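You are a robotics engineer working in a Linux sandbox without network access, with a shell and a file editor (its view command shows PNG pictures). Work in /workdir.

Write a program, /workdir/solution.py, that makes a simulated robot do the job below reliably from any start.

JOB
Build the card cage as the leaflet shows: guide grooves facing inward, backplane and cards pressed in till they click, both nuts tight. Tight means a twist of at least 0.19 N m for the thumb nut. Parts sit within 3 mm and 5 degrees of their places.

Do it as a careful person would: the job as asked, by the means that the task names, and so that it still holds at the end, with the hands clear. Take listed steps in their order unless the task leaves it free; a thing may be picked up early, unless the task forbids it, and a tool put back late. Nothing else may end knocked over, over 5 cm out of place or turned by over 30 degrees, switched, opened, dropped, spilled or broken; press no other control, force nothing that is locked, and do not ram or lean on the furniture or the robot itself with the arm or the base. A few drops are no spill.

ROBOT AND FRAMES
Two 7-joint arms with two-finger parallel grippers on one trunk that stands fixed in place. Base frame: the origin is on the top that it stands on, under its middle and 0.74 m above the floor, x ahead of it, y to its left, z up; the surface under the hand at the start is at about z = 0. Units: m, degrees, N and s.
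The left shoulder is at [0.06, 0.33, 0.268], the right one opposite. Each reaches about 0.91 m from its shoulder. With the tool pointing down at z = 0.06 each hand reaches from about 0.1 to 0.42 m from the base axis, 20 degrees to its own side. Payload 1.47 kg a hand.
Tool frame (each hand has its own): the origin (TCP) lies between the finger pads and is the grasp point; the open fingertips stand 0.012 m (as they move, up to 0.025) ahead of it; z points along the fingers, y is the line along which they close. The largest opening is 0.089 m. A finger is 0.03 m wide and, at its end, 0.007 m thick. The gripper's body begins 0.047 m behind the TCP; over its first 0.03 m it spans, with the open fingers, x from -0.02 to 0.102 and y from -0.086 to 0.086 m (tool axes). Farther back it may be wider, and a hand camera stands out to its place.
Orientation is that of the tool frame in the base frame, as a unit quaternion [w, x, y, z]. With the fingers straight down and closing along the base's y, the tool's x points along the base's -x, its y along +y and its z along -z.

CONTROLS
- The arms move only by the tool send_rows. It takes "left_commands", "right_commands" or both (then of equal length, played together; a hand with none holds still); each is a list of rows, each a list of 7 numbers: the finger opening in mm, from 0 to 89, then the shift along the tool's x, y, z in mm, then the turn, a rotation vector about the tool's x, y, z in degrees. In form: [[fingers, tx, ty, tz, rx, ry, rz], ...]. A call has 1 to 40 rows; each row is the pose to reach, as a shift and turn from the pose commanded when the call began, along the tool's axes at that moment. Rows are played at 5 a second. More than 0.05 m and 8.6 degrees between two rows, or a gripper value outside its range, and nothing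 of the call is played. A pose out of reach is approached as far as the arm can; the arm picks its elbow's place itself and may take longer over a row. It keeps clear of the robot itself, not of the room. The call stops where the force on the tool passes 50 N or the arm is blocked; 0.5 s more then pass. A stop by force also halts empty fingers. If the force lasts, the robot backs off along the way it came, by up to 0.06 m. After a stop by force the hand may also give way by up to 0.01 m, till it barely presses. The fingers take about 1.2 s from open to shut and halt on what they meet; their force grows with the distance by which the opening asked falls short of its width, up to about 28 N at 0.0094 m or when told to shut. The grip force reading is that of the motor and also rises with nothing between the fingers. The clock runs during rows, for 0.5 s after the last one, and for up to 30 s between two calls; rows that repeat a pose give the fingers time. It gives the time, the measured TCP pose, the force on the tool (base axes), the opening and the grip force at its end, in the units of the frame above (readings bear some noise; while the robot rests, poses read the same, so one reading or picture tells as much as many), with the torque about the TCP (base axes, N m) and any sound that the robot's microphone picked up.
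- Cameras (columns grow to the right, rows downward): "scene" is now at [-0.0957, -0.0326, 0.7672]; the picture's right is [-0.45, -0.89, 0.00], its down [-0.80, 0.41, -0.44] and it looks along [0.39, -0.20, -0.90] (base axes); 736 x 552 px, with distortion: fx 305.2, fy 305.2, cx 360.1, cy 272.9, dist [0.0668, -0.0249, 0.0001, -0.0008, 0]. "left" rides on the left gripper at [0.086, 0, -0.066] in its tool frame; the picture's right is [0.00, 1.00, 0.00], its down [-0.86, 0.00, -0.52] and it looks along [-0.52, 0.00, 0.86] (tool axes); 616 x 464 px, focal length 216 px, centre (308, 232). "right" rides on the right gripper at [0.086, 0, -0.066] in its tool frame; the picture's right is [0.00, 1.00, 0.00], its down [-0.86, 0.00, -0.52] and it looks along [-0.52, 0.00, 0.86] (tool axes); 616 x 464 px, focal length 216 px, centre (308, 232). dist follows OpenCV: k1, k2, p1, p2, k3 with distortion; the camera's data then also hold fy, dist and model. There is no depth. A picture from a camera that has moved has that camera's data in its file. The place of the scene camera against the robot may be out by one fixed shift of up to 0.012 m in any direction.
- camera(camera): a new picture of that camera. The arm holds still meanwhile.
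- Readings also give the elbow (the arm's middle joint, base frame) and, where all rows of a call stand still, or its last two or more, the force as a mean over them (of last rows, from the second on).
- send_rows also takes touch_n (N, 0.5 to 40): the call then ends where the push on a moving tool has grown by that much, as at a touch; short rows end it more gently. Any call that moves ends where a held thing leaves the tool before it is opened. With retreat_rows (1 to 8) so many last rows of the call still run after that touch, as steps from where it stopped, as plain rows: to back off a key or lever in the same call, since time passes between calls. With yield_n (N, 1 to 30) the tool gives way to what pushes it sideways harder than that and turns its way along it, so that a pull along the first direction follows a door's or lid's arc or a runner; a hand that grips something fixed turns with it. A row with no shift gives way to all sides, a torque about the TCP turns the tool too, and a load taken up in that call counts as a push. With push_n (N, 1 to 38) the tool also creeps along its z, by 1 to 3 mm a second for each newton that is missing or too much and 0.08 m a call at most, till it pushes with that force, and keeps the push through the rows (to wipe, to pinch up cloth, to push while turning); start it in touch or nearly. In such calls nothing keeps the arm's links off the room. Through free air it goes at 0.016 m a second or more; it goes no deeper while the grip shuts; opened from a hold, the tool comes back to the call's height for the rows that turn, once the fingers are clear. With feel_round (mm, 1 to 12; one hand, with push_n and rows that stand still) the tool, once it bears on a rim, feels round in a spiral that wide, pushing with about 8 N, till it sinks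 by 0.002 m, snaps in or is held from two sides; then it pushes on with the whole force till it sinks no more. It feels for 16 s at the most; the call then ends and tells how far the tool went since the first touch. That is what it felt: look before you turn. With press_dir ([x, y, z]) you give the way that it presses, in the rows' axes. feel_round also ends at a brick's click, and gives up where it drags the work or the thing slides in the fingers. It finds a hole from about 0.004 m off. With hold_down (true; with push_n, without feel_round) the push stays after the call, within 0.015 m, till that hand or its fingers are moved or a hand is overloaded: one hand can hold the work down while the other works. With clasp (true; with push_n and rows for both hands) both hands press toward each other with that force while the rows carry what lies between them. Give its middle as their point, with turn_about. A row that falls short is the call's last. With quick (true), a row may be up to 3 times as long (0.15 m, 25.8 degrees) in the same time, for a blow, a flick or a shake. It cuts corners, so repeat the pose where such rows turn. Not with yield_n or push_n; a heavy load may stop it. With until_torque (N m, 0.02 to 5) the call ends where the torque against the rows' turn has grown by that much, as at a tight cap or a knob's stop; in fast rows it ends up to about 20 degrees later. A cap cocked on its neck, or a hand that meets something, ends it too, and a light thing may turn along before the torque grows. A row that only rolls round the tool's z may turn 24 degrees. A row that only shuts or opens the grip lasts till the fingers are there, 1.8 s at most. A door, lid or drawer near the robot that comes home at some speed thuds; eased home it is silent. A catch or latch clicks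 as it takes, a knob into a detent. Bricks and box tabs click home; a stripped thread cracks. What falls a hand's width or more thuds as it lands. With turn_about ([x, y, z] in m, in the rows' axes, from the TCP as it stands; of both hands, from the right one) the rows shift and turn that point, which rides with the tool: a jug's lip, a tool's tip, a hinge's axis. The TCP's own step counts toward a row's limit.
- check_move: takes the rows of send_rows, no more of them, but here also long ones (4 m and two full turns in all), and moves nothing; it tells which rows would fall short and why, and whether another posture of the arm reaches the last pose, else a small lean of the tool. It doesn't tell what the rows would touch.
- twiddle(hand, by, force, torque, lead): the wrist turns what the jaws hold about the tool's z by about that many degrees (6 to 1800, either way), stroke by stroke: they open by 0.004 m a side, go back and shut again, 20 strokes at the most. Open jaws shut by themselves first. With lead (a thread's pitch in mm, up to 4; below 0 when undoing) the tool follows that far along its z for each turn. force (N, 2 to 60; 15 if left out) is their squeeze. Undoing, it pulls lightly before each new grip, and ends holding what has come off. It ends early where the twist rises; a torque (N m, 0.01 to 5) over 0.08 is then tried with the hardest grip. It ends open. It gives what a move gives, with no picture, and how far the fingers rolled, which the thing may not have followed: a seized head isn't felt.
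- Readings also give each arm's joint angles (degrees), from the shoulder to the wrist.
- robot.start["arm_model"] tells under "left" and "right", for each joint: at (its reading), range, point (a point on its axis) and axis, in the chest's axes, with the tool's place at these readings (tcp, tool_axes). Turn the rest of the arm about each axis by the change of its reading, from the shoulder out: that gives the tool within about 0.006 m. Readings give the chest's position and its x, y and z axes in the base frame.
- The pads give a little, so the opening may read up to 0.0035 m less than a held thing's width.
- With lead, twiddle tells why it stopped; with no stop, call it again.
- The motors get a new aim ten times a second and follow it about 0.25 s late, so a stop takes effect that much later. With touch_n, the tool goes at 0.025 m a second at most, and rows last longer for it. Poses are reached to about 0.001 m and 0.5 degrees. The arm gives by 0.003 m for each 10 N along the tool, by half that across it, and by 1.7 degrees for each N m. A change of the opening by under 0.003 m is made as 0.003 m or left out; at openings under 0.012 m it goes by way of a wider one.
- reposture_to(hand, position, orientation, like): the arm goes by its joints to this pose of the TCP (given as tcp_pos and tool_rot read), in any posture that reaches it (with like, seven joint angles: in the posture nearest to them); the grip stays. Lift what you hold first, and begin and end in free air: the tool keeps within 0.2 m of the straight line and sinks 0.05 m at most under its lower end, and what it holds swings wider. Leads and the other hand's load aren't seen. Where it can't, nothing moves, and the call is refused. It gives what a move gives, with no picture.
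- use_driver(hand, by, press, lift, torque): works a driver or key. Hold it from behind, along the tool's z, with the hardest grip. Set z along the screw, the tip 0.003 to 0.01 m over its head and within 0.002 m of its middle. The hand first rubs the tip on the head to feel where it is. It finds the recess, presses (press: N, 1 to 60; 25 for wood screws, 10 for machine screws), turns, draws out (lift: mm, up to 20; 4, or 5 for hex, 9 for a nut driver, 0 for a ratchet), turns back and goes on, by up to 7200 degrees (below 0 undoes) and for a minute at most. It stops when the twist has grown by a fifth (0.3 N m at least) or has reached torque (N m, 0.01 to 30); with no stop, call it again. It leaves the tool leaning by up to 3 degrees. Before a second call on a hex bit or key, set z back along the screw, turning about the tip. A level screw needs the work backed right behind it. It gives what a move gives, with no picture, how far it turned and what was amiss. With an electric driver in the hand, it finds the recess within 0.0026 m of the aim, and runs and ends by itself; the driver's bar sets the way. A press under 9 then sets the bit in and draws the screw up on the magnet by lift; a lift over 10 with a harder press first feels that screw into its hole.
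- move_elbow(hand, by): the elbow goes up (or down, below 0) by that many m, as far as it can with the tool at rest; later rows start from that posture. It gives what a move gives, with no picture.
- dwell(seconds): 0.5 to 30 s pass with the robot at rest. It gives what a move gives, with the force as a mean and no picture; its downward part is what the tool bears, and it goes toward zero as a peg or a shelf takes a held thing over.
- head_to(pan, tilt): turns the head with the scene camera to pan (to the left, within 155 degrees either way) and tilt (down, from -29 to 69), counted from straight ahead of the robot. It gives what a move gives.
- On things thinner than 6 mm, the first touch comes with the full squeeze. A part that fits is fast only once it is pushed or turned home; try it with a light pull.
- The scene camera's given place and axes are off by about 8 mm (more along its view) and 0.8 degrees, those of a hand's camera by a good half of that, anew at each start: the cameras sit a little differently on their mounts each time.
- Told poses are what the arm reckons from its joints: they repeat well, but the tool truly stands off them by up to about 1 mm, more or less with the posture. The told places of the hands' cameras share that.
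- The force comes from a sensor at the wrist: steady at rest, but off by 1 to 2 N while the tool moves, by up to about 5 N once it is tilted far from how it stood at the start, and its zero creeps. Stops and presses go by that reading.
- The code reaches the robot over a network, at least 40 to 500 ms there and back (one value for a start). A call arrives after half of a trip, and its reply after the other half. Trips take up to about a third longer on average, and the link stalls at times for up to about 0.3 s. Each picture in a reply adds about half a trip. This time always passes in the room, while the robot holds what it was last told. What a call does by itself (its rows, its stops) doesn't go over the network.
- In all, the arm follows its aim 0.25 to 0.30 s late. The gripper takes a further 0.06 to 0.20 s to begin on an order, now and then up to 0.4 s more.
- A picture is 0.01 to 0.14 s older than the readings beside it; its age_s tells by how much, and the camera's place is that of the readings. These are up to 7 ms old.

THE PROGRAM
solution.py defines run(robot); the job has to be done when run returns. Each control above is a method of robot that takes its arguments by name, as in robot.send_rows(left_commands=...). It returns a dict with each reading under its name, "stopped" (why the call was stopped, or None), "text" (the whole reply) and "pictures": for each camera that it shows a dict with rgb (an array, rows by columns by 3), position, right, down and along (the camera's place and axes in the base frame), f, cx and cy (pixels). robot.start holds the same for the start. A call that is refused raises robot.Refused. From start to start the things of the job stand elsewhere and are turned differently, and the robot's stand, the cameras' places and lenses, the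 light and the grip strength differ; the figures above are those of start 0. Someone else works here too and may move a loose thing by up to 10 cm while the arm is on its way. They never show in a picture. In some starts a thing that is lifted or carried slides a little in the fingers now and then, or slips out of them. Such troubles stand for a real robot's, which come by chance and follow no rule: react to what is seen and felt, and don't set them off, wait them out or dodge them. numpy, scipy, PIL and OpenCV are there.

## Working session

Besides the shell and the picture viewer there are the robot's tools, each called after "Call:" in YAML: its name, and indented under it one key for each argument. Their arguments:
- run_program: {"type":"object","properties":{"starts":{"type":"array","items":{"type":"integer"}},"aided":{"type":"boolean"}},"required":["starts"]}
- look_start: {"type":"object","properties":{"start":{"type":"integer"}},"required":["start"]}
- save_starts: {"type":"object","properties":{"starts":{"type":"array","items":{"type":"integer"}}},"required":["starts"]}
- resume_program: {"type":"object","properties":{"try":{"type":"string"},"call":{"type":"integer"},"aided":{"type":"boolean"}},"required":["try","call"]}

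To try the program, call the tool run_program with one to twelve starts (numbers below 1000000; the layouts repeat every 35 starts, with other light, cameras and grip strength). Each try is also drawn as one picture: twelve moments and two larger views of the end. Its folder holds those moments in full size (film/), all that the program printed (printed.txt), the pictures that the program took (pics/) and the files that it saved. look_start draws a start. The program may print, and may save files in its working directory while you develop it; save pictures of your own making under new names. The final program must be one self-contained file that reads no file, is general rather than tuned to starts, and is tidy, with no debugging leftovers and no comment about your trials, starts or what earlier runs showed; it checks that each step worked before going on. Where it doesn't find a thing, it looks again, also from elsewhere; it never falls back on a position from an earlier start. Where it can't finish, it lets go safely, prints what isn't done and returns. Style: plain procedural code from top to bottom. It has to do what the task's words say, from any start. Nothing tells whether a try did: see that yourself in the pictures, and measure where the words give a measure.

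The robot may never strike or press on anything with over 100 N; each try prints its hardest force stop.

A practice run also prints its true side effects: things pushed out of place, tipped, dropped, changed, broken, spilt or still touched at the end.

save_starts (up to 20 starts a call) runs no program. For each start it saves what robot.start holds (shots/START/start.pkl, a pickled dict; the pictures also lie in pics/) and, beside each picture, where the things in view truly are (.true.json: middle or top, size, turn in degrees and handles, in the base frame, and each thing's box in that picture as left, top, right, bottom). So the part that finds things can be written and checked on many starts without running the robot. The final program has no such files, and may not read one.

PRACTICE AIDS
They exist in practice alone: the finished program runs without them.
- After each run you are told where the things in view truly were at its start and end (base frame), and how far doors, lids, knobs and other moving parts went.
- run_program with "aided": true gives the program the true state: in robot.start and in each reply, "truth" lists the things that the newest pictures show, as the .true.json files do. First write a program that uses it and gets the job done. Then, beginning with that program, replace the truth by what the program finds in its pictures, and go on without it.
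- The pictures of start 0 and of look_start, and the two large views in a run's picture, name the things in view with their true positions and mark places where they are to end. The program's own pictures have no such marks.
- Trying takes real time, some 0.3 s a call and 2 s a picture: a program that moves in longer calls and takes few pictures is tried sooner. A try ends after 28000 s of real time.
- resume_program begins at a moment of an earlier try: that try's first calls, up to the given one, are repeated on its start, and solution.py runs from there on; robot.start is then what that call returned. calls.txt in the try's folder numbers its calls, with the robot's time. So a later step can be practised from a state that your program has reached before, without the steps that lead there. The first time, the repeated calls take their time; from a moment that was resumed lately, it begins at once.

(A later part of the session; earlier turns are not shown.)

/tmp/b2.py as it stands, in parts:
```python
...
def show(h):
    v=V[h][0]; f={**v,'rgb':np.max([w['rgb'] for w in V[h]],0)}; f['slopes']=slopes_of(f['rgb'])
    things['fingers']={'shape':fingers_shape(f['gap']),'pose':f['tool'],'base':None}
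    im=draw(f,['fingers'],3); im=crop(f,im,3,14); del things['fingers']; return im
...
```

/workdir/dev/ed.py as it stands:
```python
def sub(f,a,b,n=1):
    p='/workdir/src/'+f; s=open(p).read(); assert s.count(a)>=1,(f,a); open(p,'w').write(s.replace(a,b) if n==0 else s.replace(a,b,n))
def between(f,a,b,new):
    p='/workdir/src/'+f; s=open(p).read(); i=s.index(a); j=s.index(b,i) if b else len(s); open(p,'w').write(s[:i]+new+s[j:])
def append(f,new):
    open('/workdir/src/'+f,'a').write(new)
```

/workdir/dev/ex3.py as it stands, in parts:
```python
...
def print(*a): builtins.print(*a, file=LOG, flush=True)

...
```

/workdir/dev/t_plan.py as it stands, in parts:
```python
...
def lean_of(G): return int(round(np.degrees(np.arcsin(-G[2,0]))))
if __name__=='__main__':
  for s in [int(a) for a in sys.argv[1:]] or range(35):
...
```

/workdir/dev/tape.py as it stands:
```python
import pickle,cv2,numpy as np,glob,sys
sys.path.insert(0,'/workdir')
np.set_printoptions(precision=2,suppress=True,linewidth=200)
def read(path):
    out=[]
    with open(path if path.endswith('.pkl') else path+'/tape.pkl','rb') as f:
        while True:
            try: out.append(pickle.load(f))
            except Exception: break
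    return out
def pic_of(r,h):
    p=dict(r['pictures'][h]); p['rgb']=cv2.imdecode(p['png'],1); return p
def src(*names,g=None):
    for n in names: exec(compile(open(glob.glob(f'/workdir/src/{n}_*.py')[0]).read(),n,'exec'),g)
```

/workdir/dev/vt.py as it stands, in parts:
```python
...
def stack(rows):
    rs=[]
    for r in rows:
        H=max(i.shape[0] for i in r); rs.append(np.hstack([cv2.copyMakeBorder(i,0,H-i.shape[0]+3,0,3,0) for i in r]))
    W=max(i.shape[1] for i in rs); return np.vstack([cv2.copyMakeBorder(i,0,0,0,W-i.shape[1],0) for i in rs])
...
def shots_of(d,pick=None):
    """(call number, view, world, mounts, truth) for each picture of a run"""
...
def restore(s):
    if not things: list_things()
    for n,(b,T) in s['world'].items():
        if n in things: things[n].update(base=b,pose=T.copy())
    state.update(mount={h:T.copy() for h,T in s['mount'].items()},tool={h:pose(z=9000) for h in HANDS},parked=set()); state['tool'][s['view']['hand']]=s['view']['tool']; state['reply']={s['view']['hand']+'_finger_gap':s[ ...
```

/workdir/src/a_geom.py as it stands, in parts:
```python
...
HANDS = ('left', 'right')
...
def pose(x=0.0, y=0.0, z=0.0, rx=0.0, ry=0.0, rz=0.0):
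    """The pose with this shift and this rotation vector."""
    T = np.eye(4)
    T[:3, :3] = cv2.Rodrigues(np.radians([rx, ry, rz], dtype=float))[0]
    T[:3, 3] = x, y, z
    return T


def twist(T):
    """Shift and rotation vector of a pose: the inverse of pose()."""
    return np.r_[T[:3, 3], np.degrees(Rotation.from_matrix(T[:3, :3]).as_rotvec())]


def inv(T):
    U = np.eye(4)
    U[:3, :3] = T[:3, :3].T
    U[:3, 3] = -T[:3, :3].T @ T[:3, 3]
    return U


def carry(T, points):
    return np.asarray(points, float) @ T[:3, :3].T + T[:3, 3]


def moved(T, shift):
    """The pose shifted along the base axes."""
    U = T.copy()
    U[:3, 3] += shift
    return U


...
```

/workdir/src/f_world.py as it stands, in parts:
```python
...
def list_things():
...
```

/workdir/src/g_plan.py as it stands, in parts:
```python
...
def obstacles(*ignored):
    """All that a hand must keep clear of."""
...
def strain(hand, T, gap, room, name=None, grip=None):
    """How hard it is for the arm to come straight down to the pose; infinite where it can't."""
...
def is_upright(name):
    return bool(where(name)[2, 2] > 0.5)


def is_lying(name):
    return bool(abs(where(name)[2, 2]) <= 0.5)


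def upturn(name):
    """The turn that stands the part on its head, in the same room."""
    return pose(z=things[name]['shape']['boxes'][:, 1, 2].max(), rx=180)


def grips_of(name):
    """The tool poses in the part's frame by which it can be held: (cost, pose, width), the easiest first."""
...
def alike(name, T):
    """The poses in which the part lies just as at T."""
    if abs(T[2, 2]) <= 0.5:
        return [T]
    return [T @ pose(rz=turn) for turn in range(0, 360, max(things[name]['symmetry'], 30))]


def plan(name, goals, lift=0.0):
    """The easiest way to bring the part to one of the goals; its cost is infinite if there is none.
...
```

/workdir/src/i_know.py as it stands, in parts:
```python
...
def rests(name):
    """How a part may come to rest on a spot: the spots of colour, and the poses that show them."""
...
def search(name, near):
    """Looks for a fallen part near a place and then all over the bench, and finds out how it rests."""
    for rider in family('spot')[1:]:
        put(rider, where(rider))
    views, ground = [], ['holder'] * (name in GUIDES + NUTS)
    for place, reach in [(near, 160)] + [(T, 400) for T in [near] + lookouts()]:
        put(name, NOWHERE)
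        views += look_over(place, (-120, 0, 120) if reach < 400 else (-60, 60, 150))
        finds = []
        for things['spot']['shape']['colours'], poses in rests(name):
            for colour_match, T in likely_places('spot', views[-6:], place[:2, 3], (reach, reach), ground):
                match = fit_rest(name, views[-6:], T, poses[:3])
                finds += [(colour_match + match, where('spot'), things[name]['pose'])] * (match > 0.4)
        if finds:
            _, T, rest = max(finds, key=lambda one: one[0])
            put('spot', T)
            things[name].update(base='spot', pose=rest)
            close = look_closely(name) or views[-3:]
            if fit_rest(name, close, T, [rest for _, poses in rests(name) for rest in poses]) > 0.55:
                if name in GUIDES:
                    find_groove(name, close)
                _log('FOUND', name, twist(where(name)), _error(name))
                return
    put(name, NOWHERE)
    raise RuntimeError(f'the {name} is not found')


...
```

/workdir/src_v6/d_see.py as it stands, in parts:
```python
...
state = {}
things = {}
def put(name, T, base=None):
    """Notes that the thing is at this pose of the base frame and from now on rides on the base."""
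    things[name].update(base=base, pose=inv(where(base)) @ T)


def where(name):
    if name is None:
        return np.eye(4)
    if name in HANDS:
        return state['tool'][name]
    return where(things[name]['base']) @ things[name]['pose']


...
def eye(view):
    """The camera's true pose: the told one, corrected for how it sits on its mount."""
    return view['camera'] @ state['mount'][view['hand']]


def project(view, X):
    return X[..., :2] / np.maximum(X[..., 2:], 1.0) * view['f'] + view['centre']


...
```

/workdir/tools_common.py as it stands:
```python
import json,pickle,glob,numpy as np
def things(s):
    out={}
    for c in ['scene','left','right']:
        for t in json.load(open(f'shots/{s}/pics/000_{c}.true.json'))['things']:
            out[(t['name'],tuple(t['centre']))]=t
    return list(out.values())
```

```bash
cd /workdir && python3 - <<'E'
import sys; sys.path.insert(0,'dev')
from ed import *
sub('i_know.py',"""                finds += [(colour_match + match, where('spot'), things[name]['pose'])] * (match > 0.4)
""","""                if match > 0.4:
                    finds.append((colour_match + match, where('spot'), things[name]['pose']))
""")
E
grep -n "\] \* (" src/*.py; for s in 33 1 4 31 12; do echo "== $s"; grep -E "^(====|DROPPED|FOUND|PLAN|TROUBLE|PUT OFF|ROLL)" runs/032_start$s/log.txt | cut -c1-170 | grep -v "experiment" | awk '/DROPPED/{p=1} /====/{if(p&&!q)p=0} p' | head -40; done
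```

```text
src/f_world.py:54:    pairs = [('fingers', fingers)] * (6 if names else 1) + [(name, view) for name in names for view in views]
src/g_plan.py:191:        ends = alike(name, T) + [T @ pose(rz=180)] * (not lying)
src/i_know.py:235:    views, ground = [], ['holder'] * (name in GUIDES + NUTS)
== 33
DROPPED guide 1 [348.02 384.81] [  0.23 -38.2    0.  ]
FOUND guide 1 [368.36 321.71   5.9  -70.68  67.16 -67.07] TRUE-EST [ 0.  -0.1  0.7] yaw 0.0 tilt 90
TROUBLE guide 1 no hand can bring the guide 1 to its seat
PUT OFF guide 1 guide 8
PLAN guide 1 left 4 [  0.     0.    91.93 127.28 127.28  -0.  ] (344.6, 9.1) (347.9, -36.0) 
DROPPED guide 3 [348.08 464.68] [  0.28 -65.74   0.  ]
FOUND guide 3 [366.08 372.94  10.73  53.04 -68.63  58.71] TRUE-EST [ 0.3 -0.8 -1.1] yaw -35.0 tilt 82
TROUBLE guide 3 no hand can bring the guide 3 to its seat
PUT OFF guide 3 guide 7
PLAN guide 3 left 4 [  0.     0.    91.93 127.28 127.28  -0.  ] (352.9, 15.5) (273.8, -30.7) 
DROPPED guide 5 [399.69 504.47] [-0. -0.  0.]
FOUND guide 5 [470.36 488.63   6.53 -79.82  61.78  79.8 ] TRUE-EST [-0.5 -0.6 -0.4] yaw -96.5 tilt 90
PLAN guide 5 left 42 [-19.93   0.    87.22   0.   150.    -0.  ] (440.0, 21.1) (407.1, -62.2) True
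FOUND guide 5 [276.73  -4.61   6.57  35.37 -84.87  35.34] TRUE-EST [ 0.4 -1.   0.6] yaw 96.8 tilt 90
PLAN guide 5 left 67 [  23.55    0.     78.97    0.   -120.      0.  ] (398.7, -57.1) (340.0, -61.9) True
FOUND guide 5 [221.4   30.38  -0.64  -0.02   0.04  44.63] TRUE-EST [ 0.1 -0.7  0.6] yaw 1.4 tilt 0
PLAN guide 5 left 15 [  -0.     -1.37   94.15 -122.05  122.05   10.68] (340.3, -61.7) (301.3, -9.0) 
DROPPED guide 8 [249.36   0.38] [15.39 31.44  0.  ]
FOUND guide 8 [268.69  41.67  -0.78   0.07   0.02 173.39] TRUE-EST [-0.4  0.6  0.8] yaw -2.4 tilt 0
PLAN guide 8 left 13 [  0.     1.37  94.15 122.05 122.05 -10.68] (355.9, -54.1) (361.5, -18.2) 
DROPPED bar [ 180.27 -199.26] [28.74 68.76  0.  ]
FOUND bar [ 213.41 -110.41    7.06   94.22   48.89  -94.28] TRUE-EST [-0.9 -1.   0.3] yaw -179.9 tilt 90
ROLL left 1.3228272589944818
FOUND bar [ 218.23 -104.9     0.8     0.1    -0.26 -125.6 ] TRUE-EST [-0.  -1.5  1.2] yaw 179.6 tilt 1
PLAN bar right 7 [  -0.     -0.     28.45 -127.28  127.28    0.  ] (275.2, 54.9) (580.9, 62.9) 
DROPPED first nut [196.49 -22.04] [22.61 33.14  0.  ]
FOUND first nut [207.08  80.52  -0.79  -0.05  -0.01  -1.16] TRUE-EST [-124.4   66.     0.9] yaw 135.2 tilt 0
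PLAN first nut left 0 [  0.     0.    27.85 127.28 127.28  -0.  ] (289.6, -59.5) (396.5, -35.0) 
== 1
DROPPED guide 1 [349.05 435.38] [ -6.82 -31.43   0.  ]
FOUND guide 1 [334.95 369.72   5.87  45.12 -52.27  72.95] TRUE-EST [-0.1  0.4 -0.4] yaw -0.2 tilt 64
PLAN guide 1 left 47 [ 16.13   0.    89.06 166.3    0.   -68.88] (277.8, 8.2) (380.8, -60.1) True
FOUND guide 1 [ 250.18    0.4     0.32   -0.13   -0.06 -136.13] TRUE-EST [ 0.5  0.2 -0.3] yaw 1.1 tilt 0
PLAN guide 1 left 22 [   0.     -0.     91.88 -180.      0.      0.  ] (380.5, -60.0) (195.4, -7.2) 
DROPPED guide 3 [348.98 515.29] [ -3.31 -21.81   0.  ]
FOUND guide 3 [325.02 488.29   7.41 -97.88  45.14  97.65] TRUE-EST [ 0.3  0.1 -0.9] yaw -96.3 tilt 90
PLAN guide 3 left 44 [-22.71   0.    82.48   0.   135.     0.  ] (308.7, 30.8) (380.8, -60.1) True
FOUND guide 3 [250.46   3.1   -0.04  -0.16   0.04  91.87] TRUE-EST [-0.2  0.4  0. ] yaw 0.1 tilt 0
PLAN guide 3 left 15 [  -0.     -1.37   94.15 -122.05  122.05   10.68] (378.3, -59.8) (275.4, -6.7) 
DROPPED guide 5 [400.91 554.94] [-11.06 -36.56   0.  ]
FOUND guide 5 [ 400.93  514.92   88.    -74.87 -163.66   -0.26] TRUE-EST [-0.1  0.  -4. ] yaw 67.8 tilt 0
TROUBLE guide 5 no hand can bring the guide 5 to its seat
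PUT OFF guide 5 guide 8
PLAN guide 5 left 3 [  0.     0.    91.93 127.28 127.28  -0.  ] (356.9, 17.1) (333.8, -24.7) 
TROUBLE guide 5 stopped (left hand): the held thing left the tool; the commanded pose is now the measured one
FOUND guide 5 [ 407.08  390.01   -0.06    0.12    0.02 -107.3 ] TRUE-EST [-0.  -0.   0.1] yaw -0.7 tilt 0
PLAN guide 5 left 9 [  -0.     -0.     91.93 -127.28  127.28    0.  ] (352.2, 9.8) (333.8, -24.7) 
DROPPED bar [ 289.64 -245.78] [ 2.49 65.7   0.  ]
FOUND bar [ 290.82 -164.43   -0.5    -0.04    0.08   75.72] TRUE-EST [-0.8  0.7  0.5] yaw -179.7 tilt 0
PLAN bar left 9 [  0.     0.    28.45 127.28 127.28  -0.  ] (545.7, -65.0) (256.8, -11.7) 
DROPPED first nut [178.43  78.26] [0. 0. 0.]
FOUND first nut [  96.69   52.73   13.79 -177.3   -30.97   -0.01] TRUE-EST [-0.3 43.2 -0.2] yaw 133.0 tilt 0
TROUBLE first nut no hand can bring the first nut to its seat
== 4
DROPPED guide 1 [348.31 334.74] [-0. -0.  0.]
FOUND guide 1 [374.98 360.14  10.69 -68.79  69.33  69.13] TRUE-EST [-0.1 -0.7 -0.1] yaw -83.6 tilt 90
TROUBLE guide 1 no hand can bring the guide 1 to its seat
PUT OFF guide 1 guide 8
PLAN guide 1 left 1 [  0.     0.    91.93 127.28 127.28  -0.  ] (339.1, 0.7) (330.3, -20.0) 
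DROPPED guide 3 [348.28 414.28] [ -4.93 -36.83   0.  ]
FOUND guide 3 [228.22 312.39   6.78 -14.3   89.18  14.33] TRUE-EST [-0.2 -0.5  0.9] yaw 83.7 tilt 90
TROUBLE guide 3 no hand can bring the guide 3 to its seat
PUT OFF guide 3 guide 7
PLAN guide 3 left 1 [  0.     0.    91.93 127.28 127.28  -0.  ] (342.9, 7.3) (360.1, -32.3) 
DROPPED guide 5 [400.2  454.35] [ -8.68 -29.79   0.  ]
FOUND guide 5 [230.73 378.24   5.42  67.14  72.45  72.48] TRUE-EST [0.4 0.6 0.4] yaw -0.3 tilt 90
PLAN guide 5 left 78 [  0.    21.43  44.    69.28 -69.28  69.28] (177.4, 15.8) (482.5, -68.9) True
FOUND guide 5 [ 233.88 -119.67    5.93   69.44  -69.05  -69.11] TRUE-EST [ 0.1  0.1 -0.1] yaw -0.2 tilt 90
PLAN guide 5 left 57 [ -0.    23.73  82.52 100.84 100.84 -41.77] (482.1, -68.9) (366.7, -64.1) True
FOUND guide 5 [219.66   0.72  -0.71  -0.07   0.06 178.68] TRUE-EST [-0.4  0.7  0.7] yaw 1.3 tilt 0
PLAN guide 5 left 7 [  -0.     -0.     91.93 -127.28  127.28    0.  ] (365.9, -64.1) (299.4, -48.6) 
DROPPED bar [  95.85 -113.59] [0. 0. 0.]
FOUND bar [ 115.53 -133.98   -0.02   -0.03   -0.06   24.18] TRUE-EST [ 0.4 -0.2  0. ] yaw 179.8 tilt 0
PLAN bar left 21 [  -0.     -1.38   30.68 -122.05 -122.05  -10.68] (467.3, -83.2) (331.8, -31.1) 
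DROPPED first nut [ 343.75 -257.53] [-0.61  8.64  0.  ]
FOUND first nut [ 360.77 -258.95   13.89  128.04  126.48   -0.05] TRUE-EST [  36.2 -145.2   -0.1] yaw -1.0 tilt 0
TROUBLE first nut no hand can bring the first nut to its seat
== 31
DROPPED guide 1 [293.16 -81.08] [  1.55 -19.46   0.  ]
FOUND guide 1 [ 298.28 -126.26    0.23    0.1     0.19  126.91] TRUE-EST [-0.4  0.8 -0.2] yaw -0.9 tilt 0
PLAN guide 1 right 15 [  0.     0.    91.93 127.28 127.28  -0.  ] (313.5, 40.5) (307.7, -3.5) 
DROPPED guide 3 [236.57 -24.5 ] [  9.03 -42.03   0.  ]
FOUND guide 3 [249.45 -86.56   0.26  -0.08  -0.09 131.14] TRUE-EST [-0.1  0.6 -0.3] yaw -1.1 tilt 0
PLAN guide 3 right 9 [  0.     0.    91.93 127.28 127.28  -0.  ] (308.5, 52.1) (328.6, -17.4) 
DROPPED guide 5 [244.73  40.53] [  3.29 -19.91   0.  ]
FOUND guide 5 [301.07 -15.19   5.25   2.45   8.26 -44.79] TRUE-EST [ 0.5 -0.6  0.3] yaw -0.1 tilt 8
PLAN guide 5 right 18 [ -0.     0.    91.88   0.   180.     0.  ] (396.5, 52.6) (259.7, -34.6) 
TROUBLE guide 5 the fingers met something at the guide 5
PUT OFF guide 5 guide 8
PLAN guide 5 right 18 [ -0.     0.    91.88   0.   180.     0.  ] (393.3, 46.6) (259.7, -34.6) 
DROPPED bar [ 668.64 -609.43] [-7.72  4.35  0.  ]
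FOUND bar [ 655.23 -601.72    0.18    0.13   -0.15 -131.66] TRUE-EST [ 1.  -0.7 -0.2] yaw 179.7 tilt 0
PLAN bar right 12 [  0.     0.    28.45 127.28 127.28  -0.  ] (654.3, -24.5) (301.1, -15.5) 
DROPPED first nut [ 521.87 -484.56] [-0.  0.  0.]
FOUND first nut [ 503.14 -478.15   -0.06   -0.02   -0.06 -100.18] TRUE-EST [ 0.1 -1.1  0.1] yaw -106.8 tilt 0
PLAN first nut right 1 [  0.     0.    27.85 127.28 127.28  -0.  ] (467.2, -18.5) (282.3, 4.7) 
== 12
DROPPED guide 1 [348.83  35.05] [ -6.71 -12.82   0.  ]
FOUND guide 1 [326.86   7.88   7.19 -84.11  58.24  84.18] TRUE-EST [0.2 0.4 0.1] yaw -96.6 tilt 90
TROUBLE guide 1 no hand can bring the guide 1 to its seat
PUT OFF guide 1 guide 8
PLAN guide 1 right 2 [  0.     0.    91.93 127.28 127.28  -0.  ] (499.3, 47.0) (318.0, 59.1) 
DROPPED guide 3 [349.12 114.64] [ -4.05 -11.59   0.  ]
FOUND guide 3 [327.18  88.29   6.03 -81.43 -45.62  45.6 ] TRUE-EST [-0.  -0.  -0.4] yaw 0.4 tilt 90
PLAN guide 3 left 60 [ -0.   -21.43  74.   -69.28  69.28  69.28] (360.3, -42.1) (499.8, -37.0) True
FOUND guide 3 [459.22  28.9    6.31 -84.93  35.13 -35.22] TRUE-EST [-0.2  0.3 -0.2] yaw 0.1 tilt 90
PLAN guide 3 left 38 [   0.    -20.95   87.26 -110.4   110.4    29.58] (500.0, -37.0) (380.8, -60.1) True
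FOUND guide 3 [250.21   0.23  -0.33   0.01  -0.02   0.43] TRUE-EST [-0.2  0.8  0.3] yaw -0.4 tilt 0
PLAN guide 3 left 10 [  0.     0.    91.93 127.28 127.28  -0.  ] (380.7, -60.0) (475.0, -59.7) 
DROPPED guide 5 [400.65 154.89] [-0. -0.  0.]
PLAN guide 5 left 11 [  -0.     -0.     91.93 -127.28  127.28    0.  ] (383.1, -27.2) (576.5, -64.5) 
```

```bash
cd /workdir && cat dev/vt.py; cat dev/t_rest.py | head -40; ls runs/032_start4; grep -n "first nut" runs/032_start4/log.txt | tail -20 | cut -c1-200
```

```text
# offline vision test helpers
from tape import *
import time,os
src(*sorted({os.path.basename(f)[0] for f in glob.glob('/workdir/src/[a-z]_*.py')}),g=globals())
def _error(n): return ''
def _snap(n): pass
def _skip(n): pass
LOG=[]
def _log(*a): LOG.append(' '.join(map(str,a)))
from tools_common import things as truth_of
def views_of(d):
    V=[];gap={'left':89,'right':89}
    for n,a,r in read(d):
        if isinstance(r,str): continue
        if n=='camera': V.append(make_view(a['camera'],pic_of(r,a['camera']),gap[a['camera']]))
        elif 'left_finger_gap' in r: gap={h:r[h+'_finger_gap']*1000 for h in HANDS}
    return V
def reset():
    things.clear(); state.update(mount={h:np.eye(4) for h in HANDS},tool={h:np.eye(4) for h in HANDS})
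def add(name,sh,T,base=None): things[name]={'shape':sh,'pose':T,'base':base}
def truth(s):
    tt=truth_of(s); out={}
    P=lambda t:pose(t['centre'][0]*1000,t['centre'][1]*1000,0,rz=t['yaw'])
    g=[t for t in tt if t['name']=='card guide']; out['nuts']=[P(t) for t in tt if t['name']=='thumb nut']
    for t in tt:
        k={'cage chassis':'cage','backplane':'board','hold-down bar':'bar'}.get(t['name'])
        if k: out[k]=P(t)@pose(rz=90*(k=='bar'))
        if t['name']=='blue card': out['rack']=P(t)@pose(-66)
    yaw=g[0]['yaw']; L=np.array([inv(pose(rz=yaw))@P(t) for t in g])[:,:2,3]; out['holder']=pose(rz=yaw)@pose(*(L.max(0)+L.min(0))/2)
    return out
def draw(view,names,s=1,im=None):
    im=cv2.resize(view['rgb'][:,:,::-1],None,fx=s,fy=s,interpolation=cv2.INTER_CUBIC) if im is None else im; allp=[]
    for n in names:
        sm=visible_edges(n,view)
        if not len(sm[0]): continue
        w,o,_,_=trace(view,where(n),sm,2); ok=((w>0)&(abs(o)<0.9)).any(1); px=project(view,carry(inv(eye(view))@where(n),sm[0])); allp.append(px)
        for u,k in zip(px,ok): cv2.circle(im,tuple(((u+0.5)*s*16-8).astype(int)),10,(0,255,0) if k else (0,0,255),-1,cv2.LINE_AA,4)
    view['px']=np.concatenate(allp) if allp else np.zeros((1,2))
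    return im
def crop(view,im,s,m=10):
    lo=np.maximum(view['px'].min(0)-m,0)*s; hi=(view['px'].max(0)+m)*s
    return im[int(lo[1]):int(hi[1]),int(lo[0]):int(hi[0])][::-1,::-1].copy()
def stack(rows):
    rs=[]
    for r in rows:
        H=max(i.shape[0] for i in r); rs.append(np.hstack([cv2.copyMakeBorder(i,0,H-i.shape[0]+3,0,3,0) for i in r]))
    W=max(i.shape[1] for i in rs); return np.vstack([cv2.copyMakeBorder(i,0,0,0,W-i.shape[1],0) for i in rs])
def old_view(f,gap=89):
    d=pickle.load(open(f,'rb')); h={'l':'left','r':'right'}[f.split('v_')[-1][0]]
    d.setdefault('cx',308); d.setdefault('cy',232); return make_view(h,d,gap)
def mount9():
    D=pickle.load(open('/workdir/dev/D9.pkl','rb')); state['mount'].update(left=D['l'].copy(),right=D['r'].copy())
def shots_of(d,pick=None):
    """(call number, view, world, mounts, truth) for each picture of a run"""
    V=[];gap={'left':89,'right':89};k=0;off={h:[] for h in HANDS}
    for n,a,r in read(d):
        if isinstance(r,str): continue
        if n=='camera':
            h=a['camera']
            if pick and not pick(k,r): 
                p=r['pictures'][h]; c=np.eye(4); c[:3,:3]=np.array([p[x] for x in ('right','down','along')]).T; c[:3,3]=np.array(p['position'])*1000
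                off[h].append(np.array(last[h+'_tcp_pos'])*1000-(c@inv(MOUNT))[:3,3]); k+=1; continue
            v=make_view(h,pic_of(r,h),gap[h]); off[h].append(np.array(last[h+'_tcp_pos'])*1000-v['tool'][:3,3])
            if int(d.split('/')[-1][:3])>=15:
                for key in ('camera','tool'): v[key]=moved(v[key],np.mean(off[h][-12:],0))
            V.append(dict(n=k,view=v,world=r['world'][0],mount=r['world'][1],truth=r.get('truth'),run=d))
        elif 'left_finger_gap' in r: gap={h:r[h+'_finger_gap']*1000 for h in HANDS}; last=r
        k+=1
    return V
def restore(s):
    if not things: list_things()
    for n,(b,T) in s['world'].items():
        if n in things: things[n].update(base=b,pose=T.copy())
    state.update(mount={h:T.copy() for h,T in s['mount'].items()},tool={h:pose(z=9000) for h in HANDS},parked=set()); state['tool'][s['view']['hand']]=s['view']['tool']; state['reply']={s['view']['hand']+'_finger_gap':s['view']['gap']/1000}
import sys,re; sys.path.insert(0,'/workdir/dev')
from vt import *
np.set_printoptions(precision=1,suppress=True,linewidth=200)
for d in sorted(glob.glob('/workdir/runs/%s_start*'%sys.argv[1])):
    L=open(d+'/log.txt').read().split('\n'); jobs=[]
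    for i,l in enumerate(L):
        m=re.match(r'FOUND (guide \d|bar|first nut|backplane) (\[.*?\])(.*)',l)
        if not m: continue
        ks=[]; j=i-1
        while not L[j].startswith('  ['): j-=1
        while L[j].startswith('  ['):
            if 'camera' in L[j]: ks.append(int(L[j].split('[')[1].split(']')[0]))
            j-=1
        jobs.append((m[1],ks[::-1],m[3]))
    if d.endswith('031_start1'): jobs.append(('bar',[587,591,595,599],''))
    allk={k for _,ks,_ in jobs for k in ks}; S={s['n']:s for s in shots_of(d,lambda k,r:k in allk)}
    for name,ks,old in jobs:
        ss=[S[k] for k in ks if k in S]
        if not ss: continue
        restore(ss[-1]); state['tool']={h:pose(z=9000) for h in HANDS}
        V=[s['view'] for s in ss]; t=time.time()
        m=fit_rest(name,V,where('spot'),[r for _,p in rests(name) for r in p])
        g=''
        if name in GUIDES: find_groove(name,V); g=LOG[-1][9:]
        T=where(name); c=carry(T,(0,0,{'guide':44,'bar':6,'nut':7,'backplane':7.5}[kind(name)]))
        tr=[t for s in ss for t in (s['truth']['things'] if isinstance(s['truth'],dict) else s['truth'] or [])]
        t0=min(tr,key=lambda t:np.linalg.norm(np.array(t['centre'])*1000-c)) if tr else None
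        print(d[-2:],name,len(V),round(m,2),'tilt',round(np.degrees(np.arccos(np.clip(T[2,2],-1,1)))),g,(np.array(t0['centre'])*1000-c,t0['tilt'],round(wrap(t0['yaw']-yaw_of(T)))) if t0 else '',f'{time.time()-t:.0f}s',flush=True)
calls.txt
film
film.png
log.txt
pics
printed.txt
snap_137.pkl
snap_154.pkl
snap_223.pkl
snap_240.pkl
snap_34.pkl
snap_385.pkl
snap_402.pkl
snap_462.pkl
snap_486.pkl
snap_552.pkl
snap_62.pkl
solution.py
tape.pkl
862:   refit first nut 0.93 [-0.07  0.04 -0.34  0.    0.    0.02] TRUE-EST [ 92.2 -95.7   0.5] yaw 46.9 tilt 0
867:DROPPED first nut [ 343.75 -257.53] [-0.61  8.64  0.  ]
868:TROUBLE first nut dropped for the experiment
870:LOST first nut [ 341.49 -222.88  149.6     0.1    -0.04 -162.5 ]
881:   locate first nut cage 0.14 [ 1.08  1.59  0.35 -0.38  0.27 -0.01] TRUE-EST [ 491.8  -98.9 -120.2] yaw -8.6 tilt 0
882:   locate first nut cage 0.21 [ 3.44  2.91 -4.05 -0.2   0.6  -0.09] TRUE-EST [ 490.2  -99.9 -112.7] yaw -8.5 tilt 0
883:   locate first nut cage 0.21 [ 3.75  2.48 -6.2  -0.26  1.1  -0.09] TRUE-EST [ 490.7  -99.4 -106.4] yaw -8.5 tilt 0
895:   rest first nut [1.   0.78 0.8  0.71] [ 357.49 -258.88   90.  ]
896:   rest first nut [1.   0.79 0.8  0.72] [ 357.49 -258.88    0.  ]
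897:   rest first nut [1.   0.78 0.8  0.72] [ 357.49 -258.88  180.  ]
898:   rest first nut [1.   0.79 0.8  0.72] [ 357.49 -258.88  -90.  ]
899:   rest first nut [1.   0.79 0.82 0.73] [ 361.49 -258.88  145.  ]
900:   rest first nut [0.35 0.31 0.54 0.45 0.45 0.43] [ 357.49 -254.88  105.  ]
901:   rest first nut [0.3  0.23 0.41 0.34 0.44 0.19] [ 357.49 -254.88  -75.  ]
902:   rest first nut [0.27 0.13 0.19 0.21 0.24 0.24] [ 361.49 -254.88   60.  ]
903:   rest first nut [0.26 0.2  0.29 0.2  0.32 0.17] [ 361.49 -254.88 -120.  ]
904:   rest first nut [0.48 0.19 0.34 0.15 0.25 0.14] [ 357.49 -258.88  150.  ]
921:   rest first nut [ 0.44  0.53  0.83  0.75  0.36  0.29  0.2   0.3   0.26 -0.14  0.15 -0.13  0.18  0.06  0.34  0.17  0.35  0.31  0.35  0.05  0.19  0.09  0.19  0.1   0.22  0.05  0.4   0.26  0.39 -0.
923:FOUND first nut [ 360.77 -258.95   13.89  128.04  126.48   -0.05] TRUE-EST [  36.2 -145.2   -0.1] yaw -1.0 tilt 0
924:TROUBLE first nut no hand can bring the first nut to its seat
```

```bash
cd /workdir && sed -n 882,925p runs/032_start4/log.txt | grep -E "camera|came" | cut -c1-100; cat > dev/show.py <<'E'
import sys; sys.path.insert(0,'/workdir/dev')
from vt import *
# show.py run name scale margin calls...
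d='/workdir/runs/'+sys.argv[1]; name=sys.argv[2]; s=int(sys.argv[3]); m=int(sys.argv[4]); ks=[int(k) for k in sys.argv[5:]]
S=shots_of(d,lambda k,r:k in ks); ims=[]
restore(S[-1]); 
for sh in S:
    v=sh['view']; c=project(v,carry(inv(eye(v)),where(name)[:3,3]+[0,0,5])).astype(int)
    im=v['rgb'][max(c[1]-m,0):c[1]+m,max(c[0]-m,0):c[0]+m,::-1]
    ims.append(cv2.resize(im,None,fx=s,fy=s,interpolation=cv2.INTER_CUBIC))
cv2.imwrite('/workdir/dev/o.png',stack([ims[i:i+4] for i in range(0,len(ims),4)]))
E
grep -n "came" runs/032_start4/log.txt | tail -12 | cut -c1-60
```

```text
  [576] camera right 
  [578] camera right 
  [580] camera right 
  [583] camera right 
  [587] camera right 
  [591] camera right 
  [595] camera right 
857:  [554] camera left 
861:  [557] camera left 
873:  [565] camera left 
875:  [567] camera left 
877:  [569] camera left 
890:  [576] camera right 
892:  [578] camera right 
894:  [580] camera right 
907:  [583] camera right 
911:  [587] camera right 
915:  [591] camera right 
919:  [595] camera right 
```

```bash
cd /workdir && python3 dev/show.py 032_start4 spot 4 36 576 578 580 583 587 591 595
```

```text
(no output)
```

View /workdir/dev/o.png

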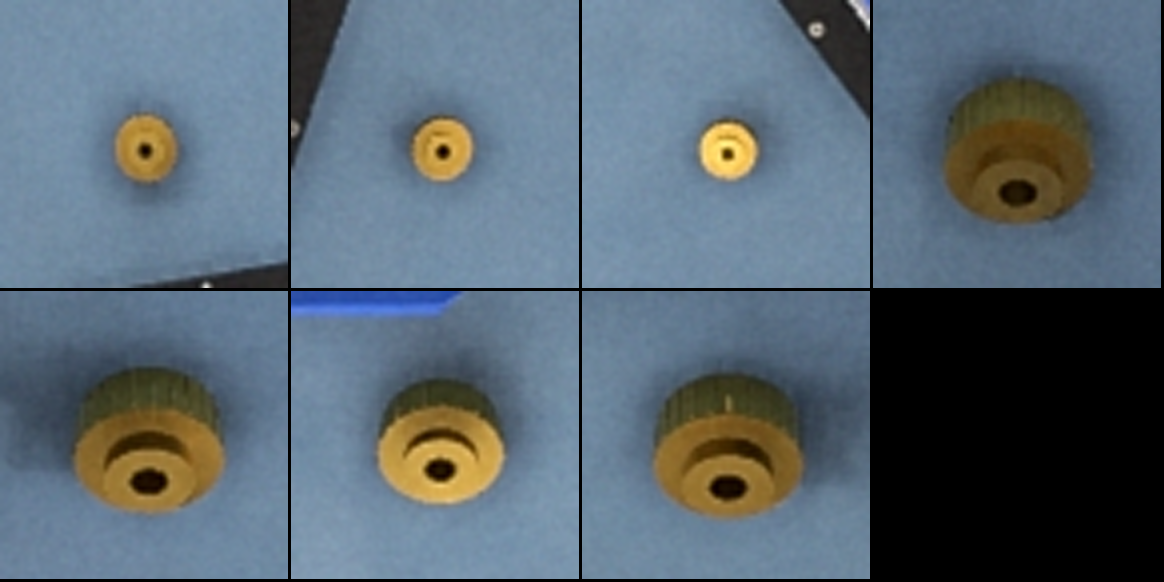

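```bash
cd /workdir && cat > dev/t_turn.py <<'E'
import sys; sys.path.insert(0,'/workdir/dev')
from vt import *
np.set_printoptions(precision=1,suppress=True,linewidth=200)
def load(run,k,snap):
    S=shots_of('/workdir/runs/'+run,lambda n,r:n==k); st,th=pickle.load(open(f'/workdir/runs/{run}/snap_{snap}.pkl','rb'))
    list_things(); state.update(st); restore(S[0]); state['tool']={h:pose(z=9000) for h in HANDS}
if __name__=='__main__':
    load('032_start4',595,552); name='first nut'
    things[name].update(base='spot',pose=upturn(name)); put('spot',pose(360.8,-259,0))
    print(twist(where(name)), is_upright(name), is_lying(name))
    print('take', plan(name,alike(name,where(name)))['cost'])
    rest=rests(name)[-1][1][-1]; print(twist(rest))
    for turn in range(0,360,45):
        T=pose(330,-130,0,rz=turn)@rest
        w=plan(name,[T],8); print(turn,w['cost'], twist(w['grip']) if w['cost']<np.inf else '')
E
python3 dev/t_turn.py
```

```text
[ 360.8 -259.    13.8  180.     0.     0. ] False False
take 0.9919214548985558
[-8.7  2.3 12.5 75.7 58.1 58.1]
0 inf 
45 inf 
90 inf 
135 inf 
180 inf 
225 inf 
270 inf 
315 inf 
```

```bash
cd /workdir && cat > dev/t_turn2.py <<'E'
from t_turn import *
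load('032_start4',595,552); name='first nut'
things[name].update(base='spot',pose=upturn(name)); put('spot',pose(360.8,-259,0))
rest=rests(name)[-1][1][-1]; room=obstacles(name)
for cost,grip,width in grips_of(name):
    if cost<30: continue
    takes=[min(strain(h,T@grip,width+14,room,name,grip) for T in alike(name,where(name))) for h in HANDS]
    gives=[min(strain(h,moved(pose(400,-400,0,rz=t)@rest@grip,(0,0,8)),width+14,room,name,grip) for t in range(0,360,45)) for h in HANDS]
    print(cost,twist(grip),np.array(takes),np.array(gives),'zdown',(rest@grip)[2,2].round(2))
E
cd dev && python3 t_turn2.py
```

```text
30 [  0.   -4.6 -18.2 -23.5  23.5  87.8] [inf 4.9] [inf inf] zdown 0.5
30 [ -0.    4.6 -18.2  23.5  23.5 -87.8] [inf 4.9] [inf inf] zdown -0.5
30 [ -0.    4.6 -18.2  23.5 -23.5  87.8] [inf 0.7] [inf inf] zdown -0.5
30 [  0.   -4.6 -18.2 -23.5 -23.5 -87.8] [inf 0.7] [inf inf] zdown 0.5
45 [  0.  -11.2 -17.4 -35.2  35.2  84.9] [inf 5.5] [inf inf] zdown 0.71
45 [ -0.   11.2 -17.4  35.2  35.2 -84.9] [inf 5.5] [inf inf] zdown -0.71
55 [  0.  -15.2 -15.7 -42.9  42.9  82.4] [inf 5.4] [inf inf] zdown 0.82
55 [ -0.   15.2 -15.7  42.9  42.9 -82.4] [inf 5.4] [26.5  0.1] zdown -0.82
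```

```bash
cd /workdir && grep -E "^(====|DROPPED|FOUND|PLAN|TROUBLE|PUT OFF|ROLL)" runs/032_start4/log.txt | cut -c1-170 | sed -n '/==== guide 7/,/==== bar/p'; echo; grep -E "^(====|DROPPED|FOUND|PLAN|TROUBLE|PUT OFF|ROLL)" runs/032_start31/log.txt | cut -c1-170 | sed -n '/==== guide 5/,/==== bar/p'; echo;  grep -E "^(====|DROPPED|FOUND|PLAN|TROUBLE|PUT OFF|ROLL)" runs/032_start33/log.txt | cut -c1-170 | sed -n '/==== guide 7/,/==== bar/p'; echo;  grep -E "^(====|DROPPED|FOUND|PLAN|TROUBLE|PUT OFF|ROLL)" runs/032_start1/log.txt | cut -c1-170 | sed -n '/==== guide 5/,/==== bar/p'; grep -B12 -A30 "TROUBLE backplane" runs/032_start31/log.txt | cut -c1-200
```

```text
==== guide 7 at call 402
FOUND guide 7 [228.45 312.56   6.97 -14.26  89.21  14.26] TRUE-EST [-0.1 -0.5  0.6] yaw 83.8 tilt 90
PLAN guide 7 left 77 [-22.7   -0.    82.48  -0.   135.     0.  ] (169.3, -5.9) (366.7, -64.1) True
FOUND guide 7 [ 220.44   -0.38   86.95 -127.06 -127.29   -0.05] TRUE-EST [ 0.3  0.6 -1. ] yaw 115.7 tilt 180
TROUBLE guide 7 no hand can bring the guide 7 to its seat
==== guide 8 at call 462
FOUND guide 8 [374.57 359.68  10.69 -70.36 -68.06 -68.9 ] TRUE-EST [0.3 0.9 0.3] yaw 95.5 tilt 90
TROUBLE guide 8 no hand can bring the guide 8 to its seat
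==== bar at call 486

==== guide 5 at call 256
PLAN guide 5 right 6 [  0.     0.    91.93 127.28 127.28  -0.  ] (414.1, 63.5) (259.1, -34.7) 
DROPPED guide 5 [244.73  40.53] [  3.29 -19.91   0.  ]
TROUBLE guide 5 dropped for the experiment
FOUND guide 5 [301.07 -15.19   5.25   2.45   8.26 -44.79] TRUE-EST [ 0.5 -0.6  0.3] yaw -0.1 tilt 8
PLAN guide 5 right 18 [ -0.     0.    91.88   0.   180.     0.  ] (396.5, 52.6) (259.7, -34.6) 
TROUBLE guide 5 the fingers met something at the guide 5
PUT OFF guide 5 guide 8
PLAN guide 5 right 18 [ -0.     0.    91.88   0.   180.     0.  ] (393.3, 46.6) (259.7, -34.6) 
==== guide 6 at call 331
PLAN guide 6 right 19 [  -0.     -1.37   94.15 -122.05 -122.05  -10.68] (403.4, 58.1) (235.8, -27.1) 
==== guide 7 at call 348
PLAN guide 7 right 22 [ -0.     0.    91.88   0.   180.     0.  ] (395.6, 52.5) (217.4, -18.1) 
TROUBLE guide 7 the fingers met something at the guide 7
PLAN guide 7 right 11 [  0.     0.    91.93 127.28 127.28  -0.  ] (394.7, 52.1) (217.4, -18.1) 
TROUBLE guide 7 the fingers met something at the guide 7
PLAN guide 7 right 21 [  -0.     -1.37   94.15 -122.05 -122.05  -10.68] (396.0, 52.1) (217.4, -18.1) 
TROUBLE guide 7 the fingers met something at the guide 7
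PLAN guide 7 right 23 [  0.     0.    91.93 127.28 127.28  -0.  ] (395.2, 52.2) (217.4, -18.1) 
TROUBLE guide 7 the guide 7 is not where it was
PLAN guide 7 right 24 [   0.     -0.     91.88 -180.      0.      0.  ] (395.2, 52.3) (217.4, -18.1) 
TROUBLE guide 7 the fingers met something at the guide 7
==== guide 8 at call 411
PLAN guide 8 right 21 [  -0.     -1.37   94.15 -122.05 -122.05  -10.68] (396.6, 52.5) (217.4, -18.1) 
TROUBLE guide 8 the fingers met something at the guide 8
PUT OFF guide 8 guide 7
FOUND guide 8 [207.78  34.61  11.58  28.03  86.77 -27.01] TRUE-EST [ 0.5 -0.1  0.4] yaw -97.5 tilt 90
TROUBLE guide 8 no hand can bring the guide 8 to its seat
==== bar at call 449

==== guide 7 at call 394
FOUND guide 7 [366.1  373.15  11.16  82.54 -10.24 -15.44] TRUE-EST [ 1.   0.5 -1. ] yaw 53.9 tilt 82
TROUBLE guide 7 no hand can bring the guide 7 to its seat
==== guide 8 at call 418
FOUND guide 8 [368.13 321.33   6.03 -70.85  67.03 -66.87] TRUE-EST [-0.2 -0.1  0.9] yaw -0.2 tilt 90
PLAN guide 8 left 68 [  0.   -21.43  74.   -69.28 -69.28 -69.28] (308.3, -1.6) (303.6, -82.6) True
FOUND guide 8 [ 97.73  28.34   5.6  -84.93  35.2  -35.25] TRUE-EST [ 1.1 -0.4 -0.9] yaw 0.1 tilt 90
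PLAN guide 8 right 45 [   0.    -23.73   82.52 -100.84  100.84   41.77] (360.3, 84.0) (380.8, 60.1) True
FOUND guide 8 [ 249.97   -0.86   -0.23   -0.11    0.11 -178.45] TRUE-EST [0.  0.1 0.2] yaw -0.5 tilt 0
PLAN guide 8 left 9 [  0.     0.    91.93 127.28 127.28  -0.  ] (381.5, -60.1) (361.1, -18.1) 
DROPPED guide 8 [249.36   0.38] [15.39 31.44  0.  ]
TROUBLE guide 8 dropped for the experiment
FOUND guide 8 [268.69  41.67  -0.78   0.07   0.02 173.39] TRUE-EST [-0.4  0.6  0.8] yaw -2.4 tilt 0
PLAN guide 8 left 13 [  0.     1.37  94.15 122.05 122.05 -10.68] (355.9, -54.1) (361.5, -18.2) 
==== bar at call 580

==== guide 5 at call 286
PLAN guide 5 left 4 [  0.     0.    91.93 127.28 127.28  -0.  ] (408.4, 33.5) (333.2, -24.7) 
DROPPED guide 5 [400.91 554.94] [-11.06 -36.56   0.  ]
TROUBLE guide 5 dropped for the experiment
FOUND guide 5 [ 400.93  514.92   88.    -74.87 -163.66   -0.26] TRUE-EST [-0.1  0.  -4. ] yaw 67.8 tilt 0
TROUBLE guide 5 no hand can bring the guide 5 to its seat
PUT OFF guide 5 guide 8
PLAN guide 5 left 3 [  0.     0.    91.93 127.28 127.28  -0.  ] (356.9, 17.1) (333.8, -24.7) 
TROUBLE guide 5 stopped (left hand): the held thing left the tool; the commanded pose is now the measured one
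FOUND guide 5 [ 407.08  390.01   -0.06    0.12    0.02 -107.3 ] TRUE-EST [-0.  -0.   0.1] yaw -0.7 tilt 0
PLAN guide 5 left 9 [  -0.     -0.     91.93 -127.28  127.28    0.  ] (352.2, 9.8) (333.8, -24.7) 
==== guide 6 at call 399
PLAN guide 6 left 3 [  0.     0.    91.93 127.28 127.28  -0.  ] (388.3, 28.5) (295.9, -27.2) 
==== guide 7 at call 416
PLAN guide 7 left 4 [  0.     0.    91.93 127.28 127.28  -0.  ] (370.1, 23.1) (259.0, -30.4) 
==== guide 8 at call 433
FOUND guide 8 [ 372.75  497.5    14.78 -131.98    1.29 -120.66] TRUE-EST [ 0.1  0.7 -0.6] yaw 178.3 tilt 95
TROUBLE guide 8 no hand can bring the guide 8 to its seat
==== bar at call 456
  [44] 98s repo r  p=[ 576.7 -388.9  330. ] F=[0.1, 0.0, -0.1] M=[0.01, 0.02, 0.02] g=88.9  
  [45] camera right 
   cand bar [ 669.97 -608.53   54.29] 0.81 0.93
==== backplane at call 45
PLAN backplane right 37 [-20.    -3.13  32.12 116.4  116.4  -20.53] (175.7, 47.6) (273.1, -17.5) 
  [46] 103s repo r  p=[ 180.4 -180.3  178.9] F=[0.1, 0.3, 0.2] M=[-0.04, 0.01, 0.02] g=88.9  
  [47] camera right 
   refit backplane 0.9 [ 0.05  0.01  0.36 -0.12 -0.19 -0.01] TRUE-EST [ 0.8 -0.3  0.2] yaw -0.3 tilt 0
  [48] 105s send r  p=[ 180.8 -179.9  178.6] F=[-0.2, 0.3, 0.0] M=[-0.04, -0.02, 0.02] g=25.6  
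  [49] 106s send r  p=[ 180.5 -180.4   56.3] F=[0.0, 0.5, 0.0] M=[-0.08, 0.01, 0.03] g=25.6  
  [50] camera right 
   refit backplane 0.09 [-7.21 -0.08 -0.38 -0.    0.    1.23] TRUE-EST [-47.1 -27.    0.5] yaw -0.5 tilt 0
TROUBLE backplane the backplane is not where it was
  [51] 108s send r  p=[ 180.6 -180.3   56.4] F=[0.2, 0.3, 0.1] M=[-0.05, 0.02, 0.02] g=25.6  
  [52] 109s send r  p=[ 180.6 -180.3   56.3] F=[-0.1, 0.2, 0.3] M=[-0.05, -0.03, 0.02] g=33.5  
  [53] 111s send r  p=[ 180.9 -180.1  178.5] F=[0.3, 0.3, 0.0] M=[-0.06, 0.05, 0.03] g=33.5  
  [54] 113s repo r  p=[ 228.6 -145.1  330.2] F=[0.1, 0.1, -0.1] M=[-0.01, 0.02, 0.01] g=33.5  
  [55] camera right 
  [56] 116s repo r  p=[ 229.  -145.4  330.2] F=[0.6, 0.3, 0.1] M=[-0.03, 0.08, 0.01] g=33.5  
  [57] camera right 
  [58] 120s repo r  p=[ 228.4 -144.9  330. ] F=[0.3, 0.2, 0.2] M=[-0.03, 0.04, 0.01] g=33.5  
  [59] camera right 
   rest backplane [0.88 0.79] [ 170.53 -140.29 -105.  ]
   rest backplane [0.69 0.62] [ 166.53 -140.29   80.  ]
  [60] 124s repo r  p=[ 174.  -110.3  167.9] F=[0.4, 0.0, -0.1] M=[0.01, 0.07, 0.0] g=33.5  
  [61] 126s send r  p=[ 174.3 -110.9   50.7] F=[0.3, 0.2, -0.1] M=[-0.03, 0.04, 0.0] g=69.5  
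  [62] camera right 
  [63] 128s send r  p=[ 173.9 -111.3  168.8] F=[0.3, 0.4, -0.3] M=[-0.05, 0.05, 0.0] g=69.5  
  [64] 130s repo r  p=[ 137.7 -132.5  168. ] F=[0.3, 0.3, 0.1] M=[-0.06, 0.05, 0.0] g=69.5  
  [65] 132s send r  p=[ 138.  -132.6   85.9] F=[0.2, 0.3, 0.2] M=[-0.05, 0.02, 0.01] g=69.5  
  [66] camera right 
  [67] 133s send r  p=[ 138.1 -132.1  168.7] F=[0.2, -0.3, 0.0] M=[0.04, 0.04, 0.0] g=69.5  
  [68] 139s repo r  p=[ 159.3 -168.5  168.2] F=[-0.1, 0.3, 0.0] M=[-0.04, -0.01, 0.01] g=69.5  
  [69] 140s send r  p=[ 158.7 -169.5  125.6] F=[0.2, 0.0, 0.0] M=[0.0, 0.03, 0.0] g=69.5  
  [70] camera right 
  [71] 142s send r  p=[ 159.4 -168.9  168.6] F=[0.2, 0.3, -0.1] M=[-0.04, 0.03, 0.0] g=69.5  
  [72] 145s repo r  p=[ 196.  -147.2  168.1] F=[0.2, 0.2, 0.0] M=[-0.04, 0.02, 0.0] g=69.5  
  [73] 146s send r  p=[ 195.5 -147.2   50.6] F=[0.0, 0.2, 0.0] M=[-0.03, 0.0, 0.01] g=69.5  
  [74] camera right 
  [75] 148s send r  p=[ 195.5 -147.4  169.1] F=[-0.1, 0.4, -0.2] M=[-0.04, -0.02, 0.01] g=69.5  
   rest backplane [0.87 0.78] [ 166.76 -139.72 -104.59]
FOUND backplane [ 166.51 -139.97    0.56   -0.      0.14 -104.58] TRUE-EST [ 1.1 -0.2 -0.1] yaw -0.4 tilt 0
PLAN backplane right 10 [-20.    -6.    28.49 127.28 127.28  -0.  ] (217.8, 60.7) (273.1, -17.5) 
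```

```bash
cd /workdir && grep -n -B3 "FOUND guide 7 \[ 220" runs/032_start4/log.txt | cut -c1-160; grep -n -B2 "FOUND guide 7 \[228" runs/032_start4/log.txt | cut -c1-160;  cat > dev/t_turn3.py <<'E'
from t_turn import *
import re
L=open('/workdir/runs/032_start4/log.txt').read().split('\n'); i=[k for k,l in enumerate(L) if l.startswith('FOUND guide 7 [ 220')][0]
k=[int(l.split('[')[1].split(']')[0]) for l in L[:i] if 'camera' in l][-1]
load('032_start4',k,402); name='guide 7'
things[name].update(base='spot',pose=upturn(name)); put('spot',pose(220,0,0,rz=90))
rest=rests(name)[-1][1][-1]; room=obstacles(name); print(twist(rest))
for cost,grip,width in grips_of(name):
    if cost<30: continue
    takes=[min(strain(h,T@grip,width+14,room,name,grip) for T in alike(name,where(name))) for h in HANDS]
    gives=[min(strain(h,moved(pose(400,-400,0,rz=t)@rest@grip,(0,0,12)),width+14,room,name,grip) for t in range(0,360,45)) for h in HANDS]
    print(cost,twist(grip),np.array(takes),np.array(gives),'zdown',(rest@grip)[2,2].round(2))
E
cd dev && python3 t_turn3.py
```

```text
714-  [460] 967s send l  p=[190.1  -0.2 168.8] F=[-0.1, -0.7, -0.3] M=[0.12, -0.01, -0.01] g=69.6  
715-   rest guide 7 [0.55 0.4  0.51 0.31 0.37 0.27 0.27 0.2  0.38 0.31 0.41 0.22 0.12 0.08 0.1  0.06] [219.7   -0.2   89.94]
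716-   groove [-44.94  86.97  95.   -42.49]
717:FOUND guide 7 [ 220.44   -0.38   86.95 -127.06 -127.29   -0.05] TRUE-EST [ 0.3  0.6 -1. ] yaw 115.7 tilt 180
667-   rest guide 7 [ 0.27  0.17  0.14  0.08  0.14 -0.14  0.16  0.18  0.14  0.07  0.14  0.06  0.82  0.74  0.65  0.59] [ 269.7   326.16 -161.9 ]
668-   groove [-5.84 -1.29 -0.83 -4.17]
669:FOUND guide 7 [228.45 312.56   6.97 -14.26  89.21  14.26] TRUE-EST [-0.1 -0.5  0.6] yaw 83.8 tilt 90
[-44.    0.    6.  -69.3  69.3 -69.3]
30 [  0.   -4.7  -8.1 -23.5  23.5  87.8] [3.9 3.9] [inf inf] zdown -0.5
30 [ -0.    4.7  -8.1  23.5  23.5 -87.8] [5.7 5.7] [inf inf] zdown 0.5
30 [ -0.    4.7  -8.1  23.5 -23.5  87.8] [inf inf] [inf inf] zdown 0.5
30 [  0.   -4.7  -8.1 -23.5 -23.5 -87.8] [inf inf] [inf inf] zdown -0.5
32 [   2.9   -0.    -7.5   31.3   -0.  -177.3] [1.9 5.7] [inf inf] zdown -0.0
32 [-2.9 -0.  -7.5 -0.  20.   0. ] [5.7 1.9] [inf inf] zdown -0.0
32 [ -2.9  -0.   -7.5  31.3   0.  177.3] [0.9 4.7] [inf inf] zdown -0.0
32 [  2.9  -0.   -7.5  -0.  -20.    0. ] [4.7 0.9] [inf inf] zdown 0.0
42 [   4.6   -0.    -8.    46.6   -0.  -173.9] [inf 5.6] [inf inf] zdown -0.0
42 [-4.6 -0.  -8.  -0.  30.   0. ] [5.6 inf] [inf inf] zdown -0.0
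42 [ -4.6  -0.   -8.   46.6   0.  173.9] [0.7 inf] [inf inf] zdown -0.0
42 [  4.6  -0.   -8.   -0.  -30.    0. ] [inf 0.7] [inf inf] zdown 0.0
45 [  0.  -11.3  -7.2 -35.2  35.2  84.9] [inf inf] [inf inf] zdown -0.71
45 [ -0.   11.3  -7.2  35.2  35.2 -84.9] [5.1 5.1] [inf inf] zdown 0.71
55 [  0.  -15.3  -5.6 -42.9  42.9  82.4] [inf inf] [24.4  0.2] zdown -0.82
55 [ -0.   15.3  -5.6  42.9  42.9 -82.4] [inf inf] [inf inf] zdown 0.82
57 [  11.2   -0.    -7.2   68.9   -0.  -166.3] [inf 7.2] [inf inf] zdown -0.0
57 [-11.2  -0.   -7.2  -0.   45.    0. ] [7.2 inf] [inf inf] zdown -0.0
67 [  15.2   -0.    -5.6   83.1   -0.  -159.7] [inf inf] [inf inf] zdown 0.0
67 [-15.2  -0.   -5.6  -0.   55.    0. ] [inf inf] [inf inf] zdown -0.0
```

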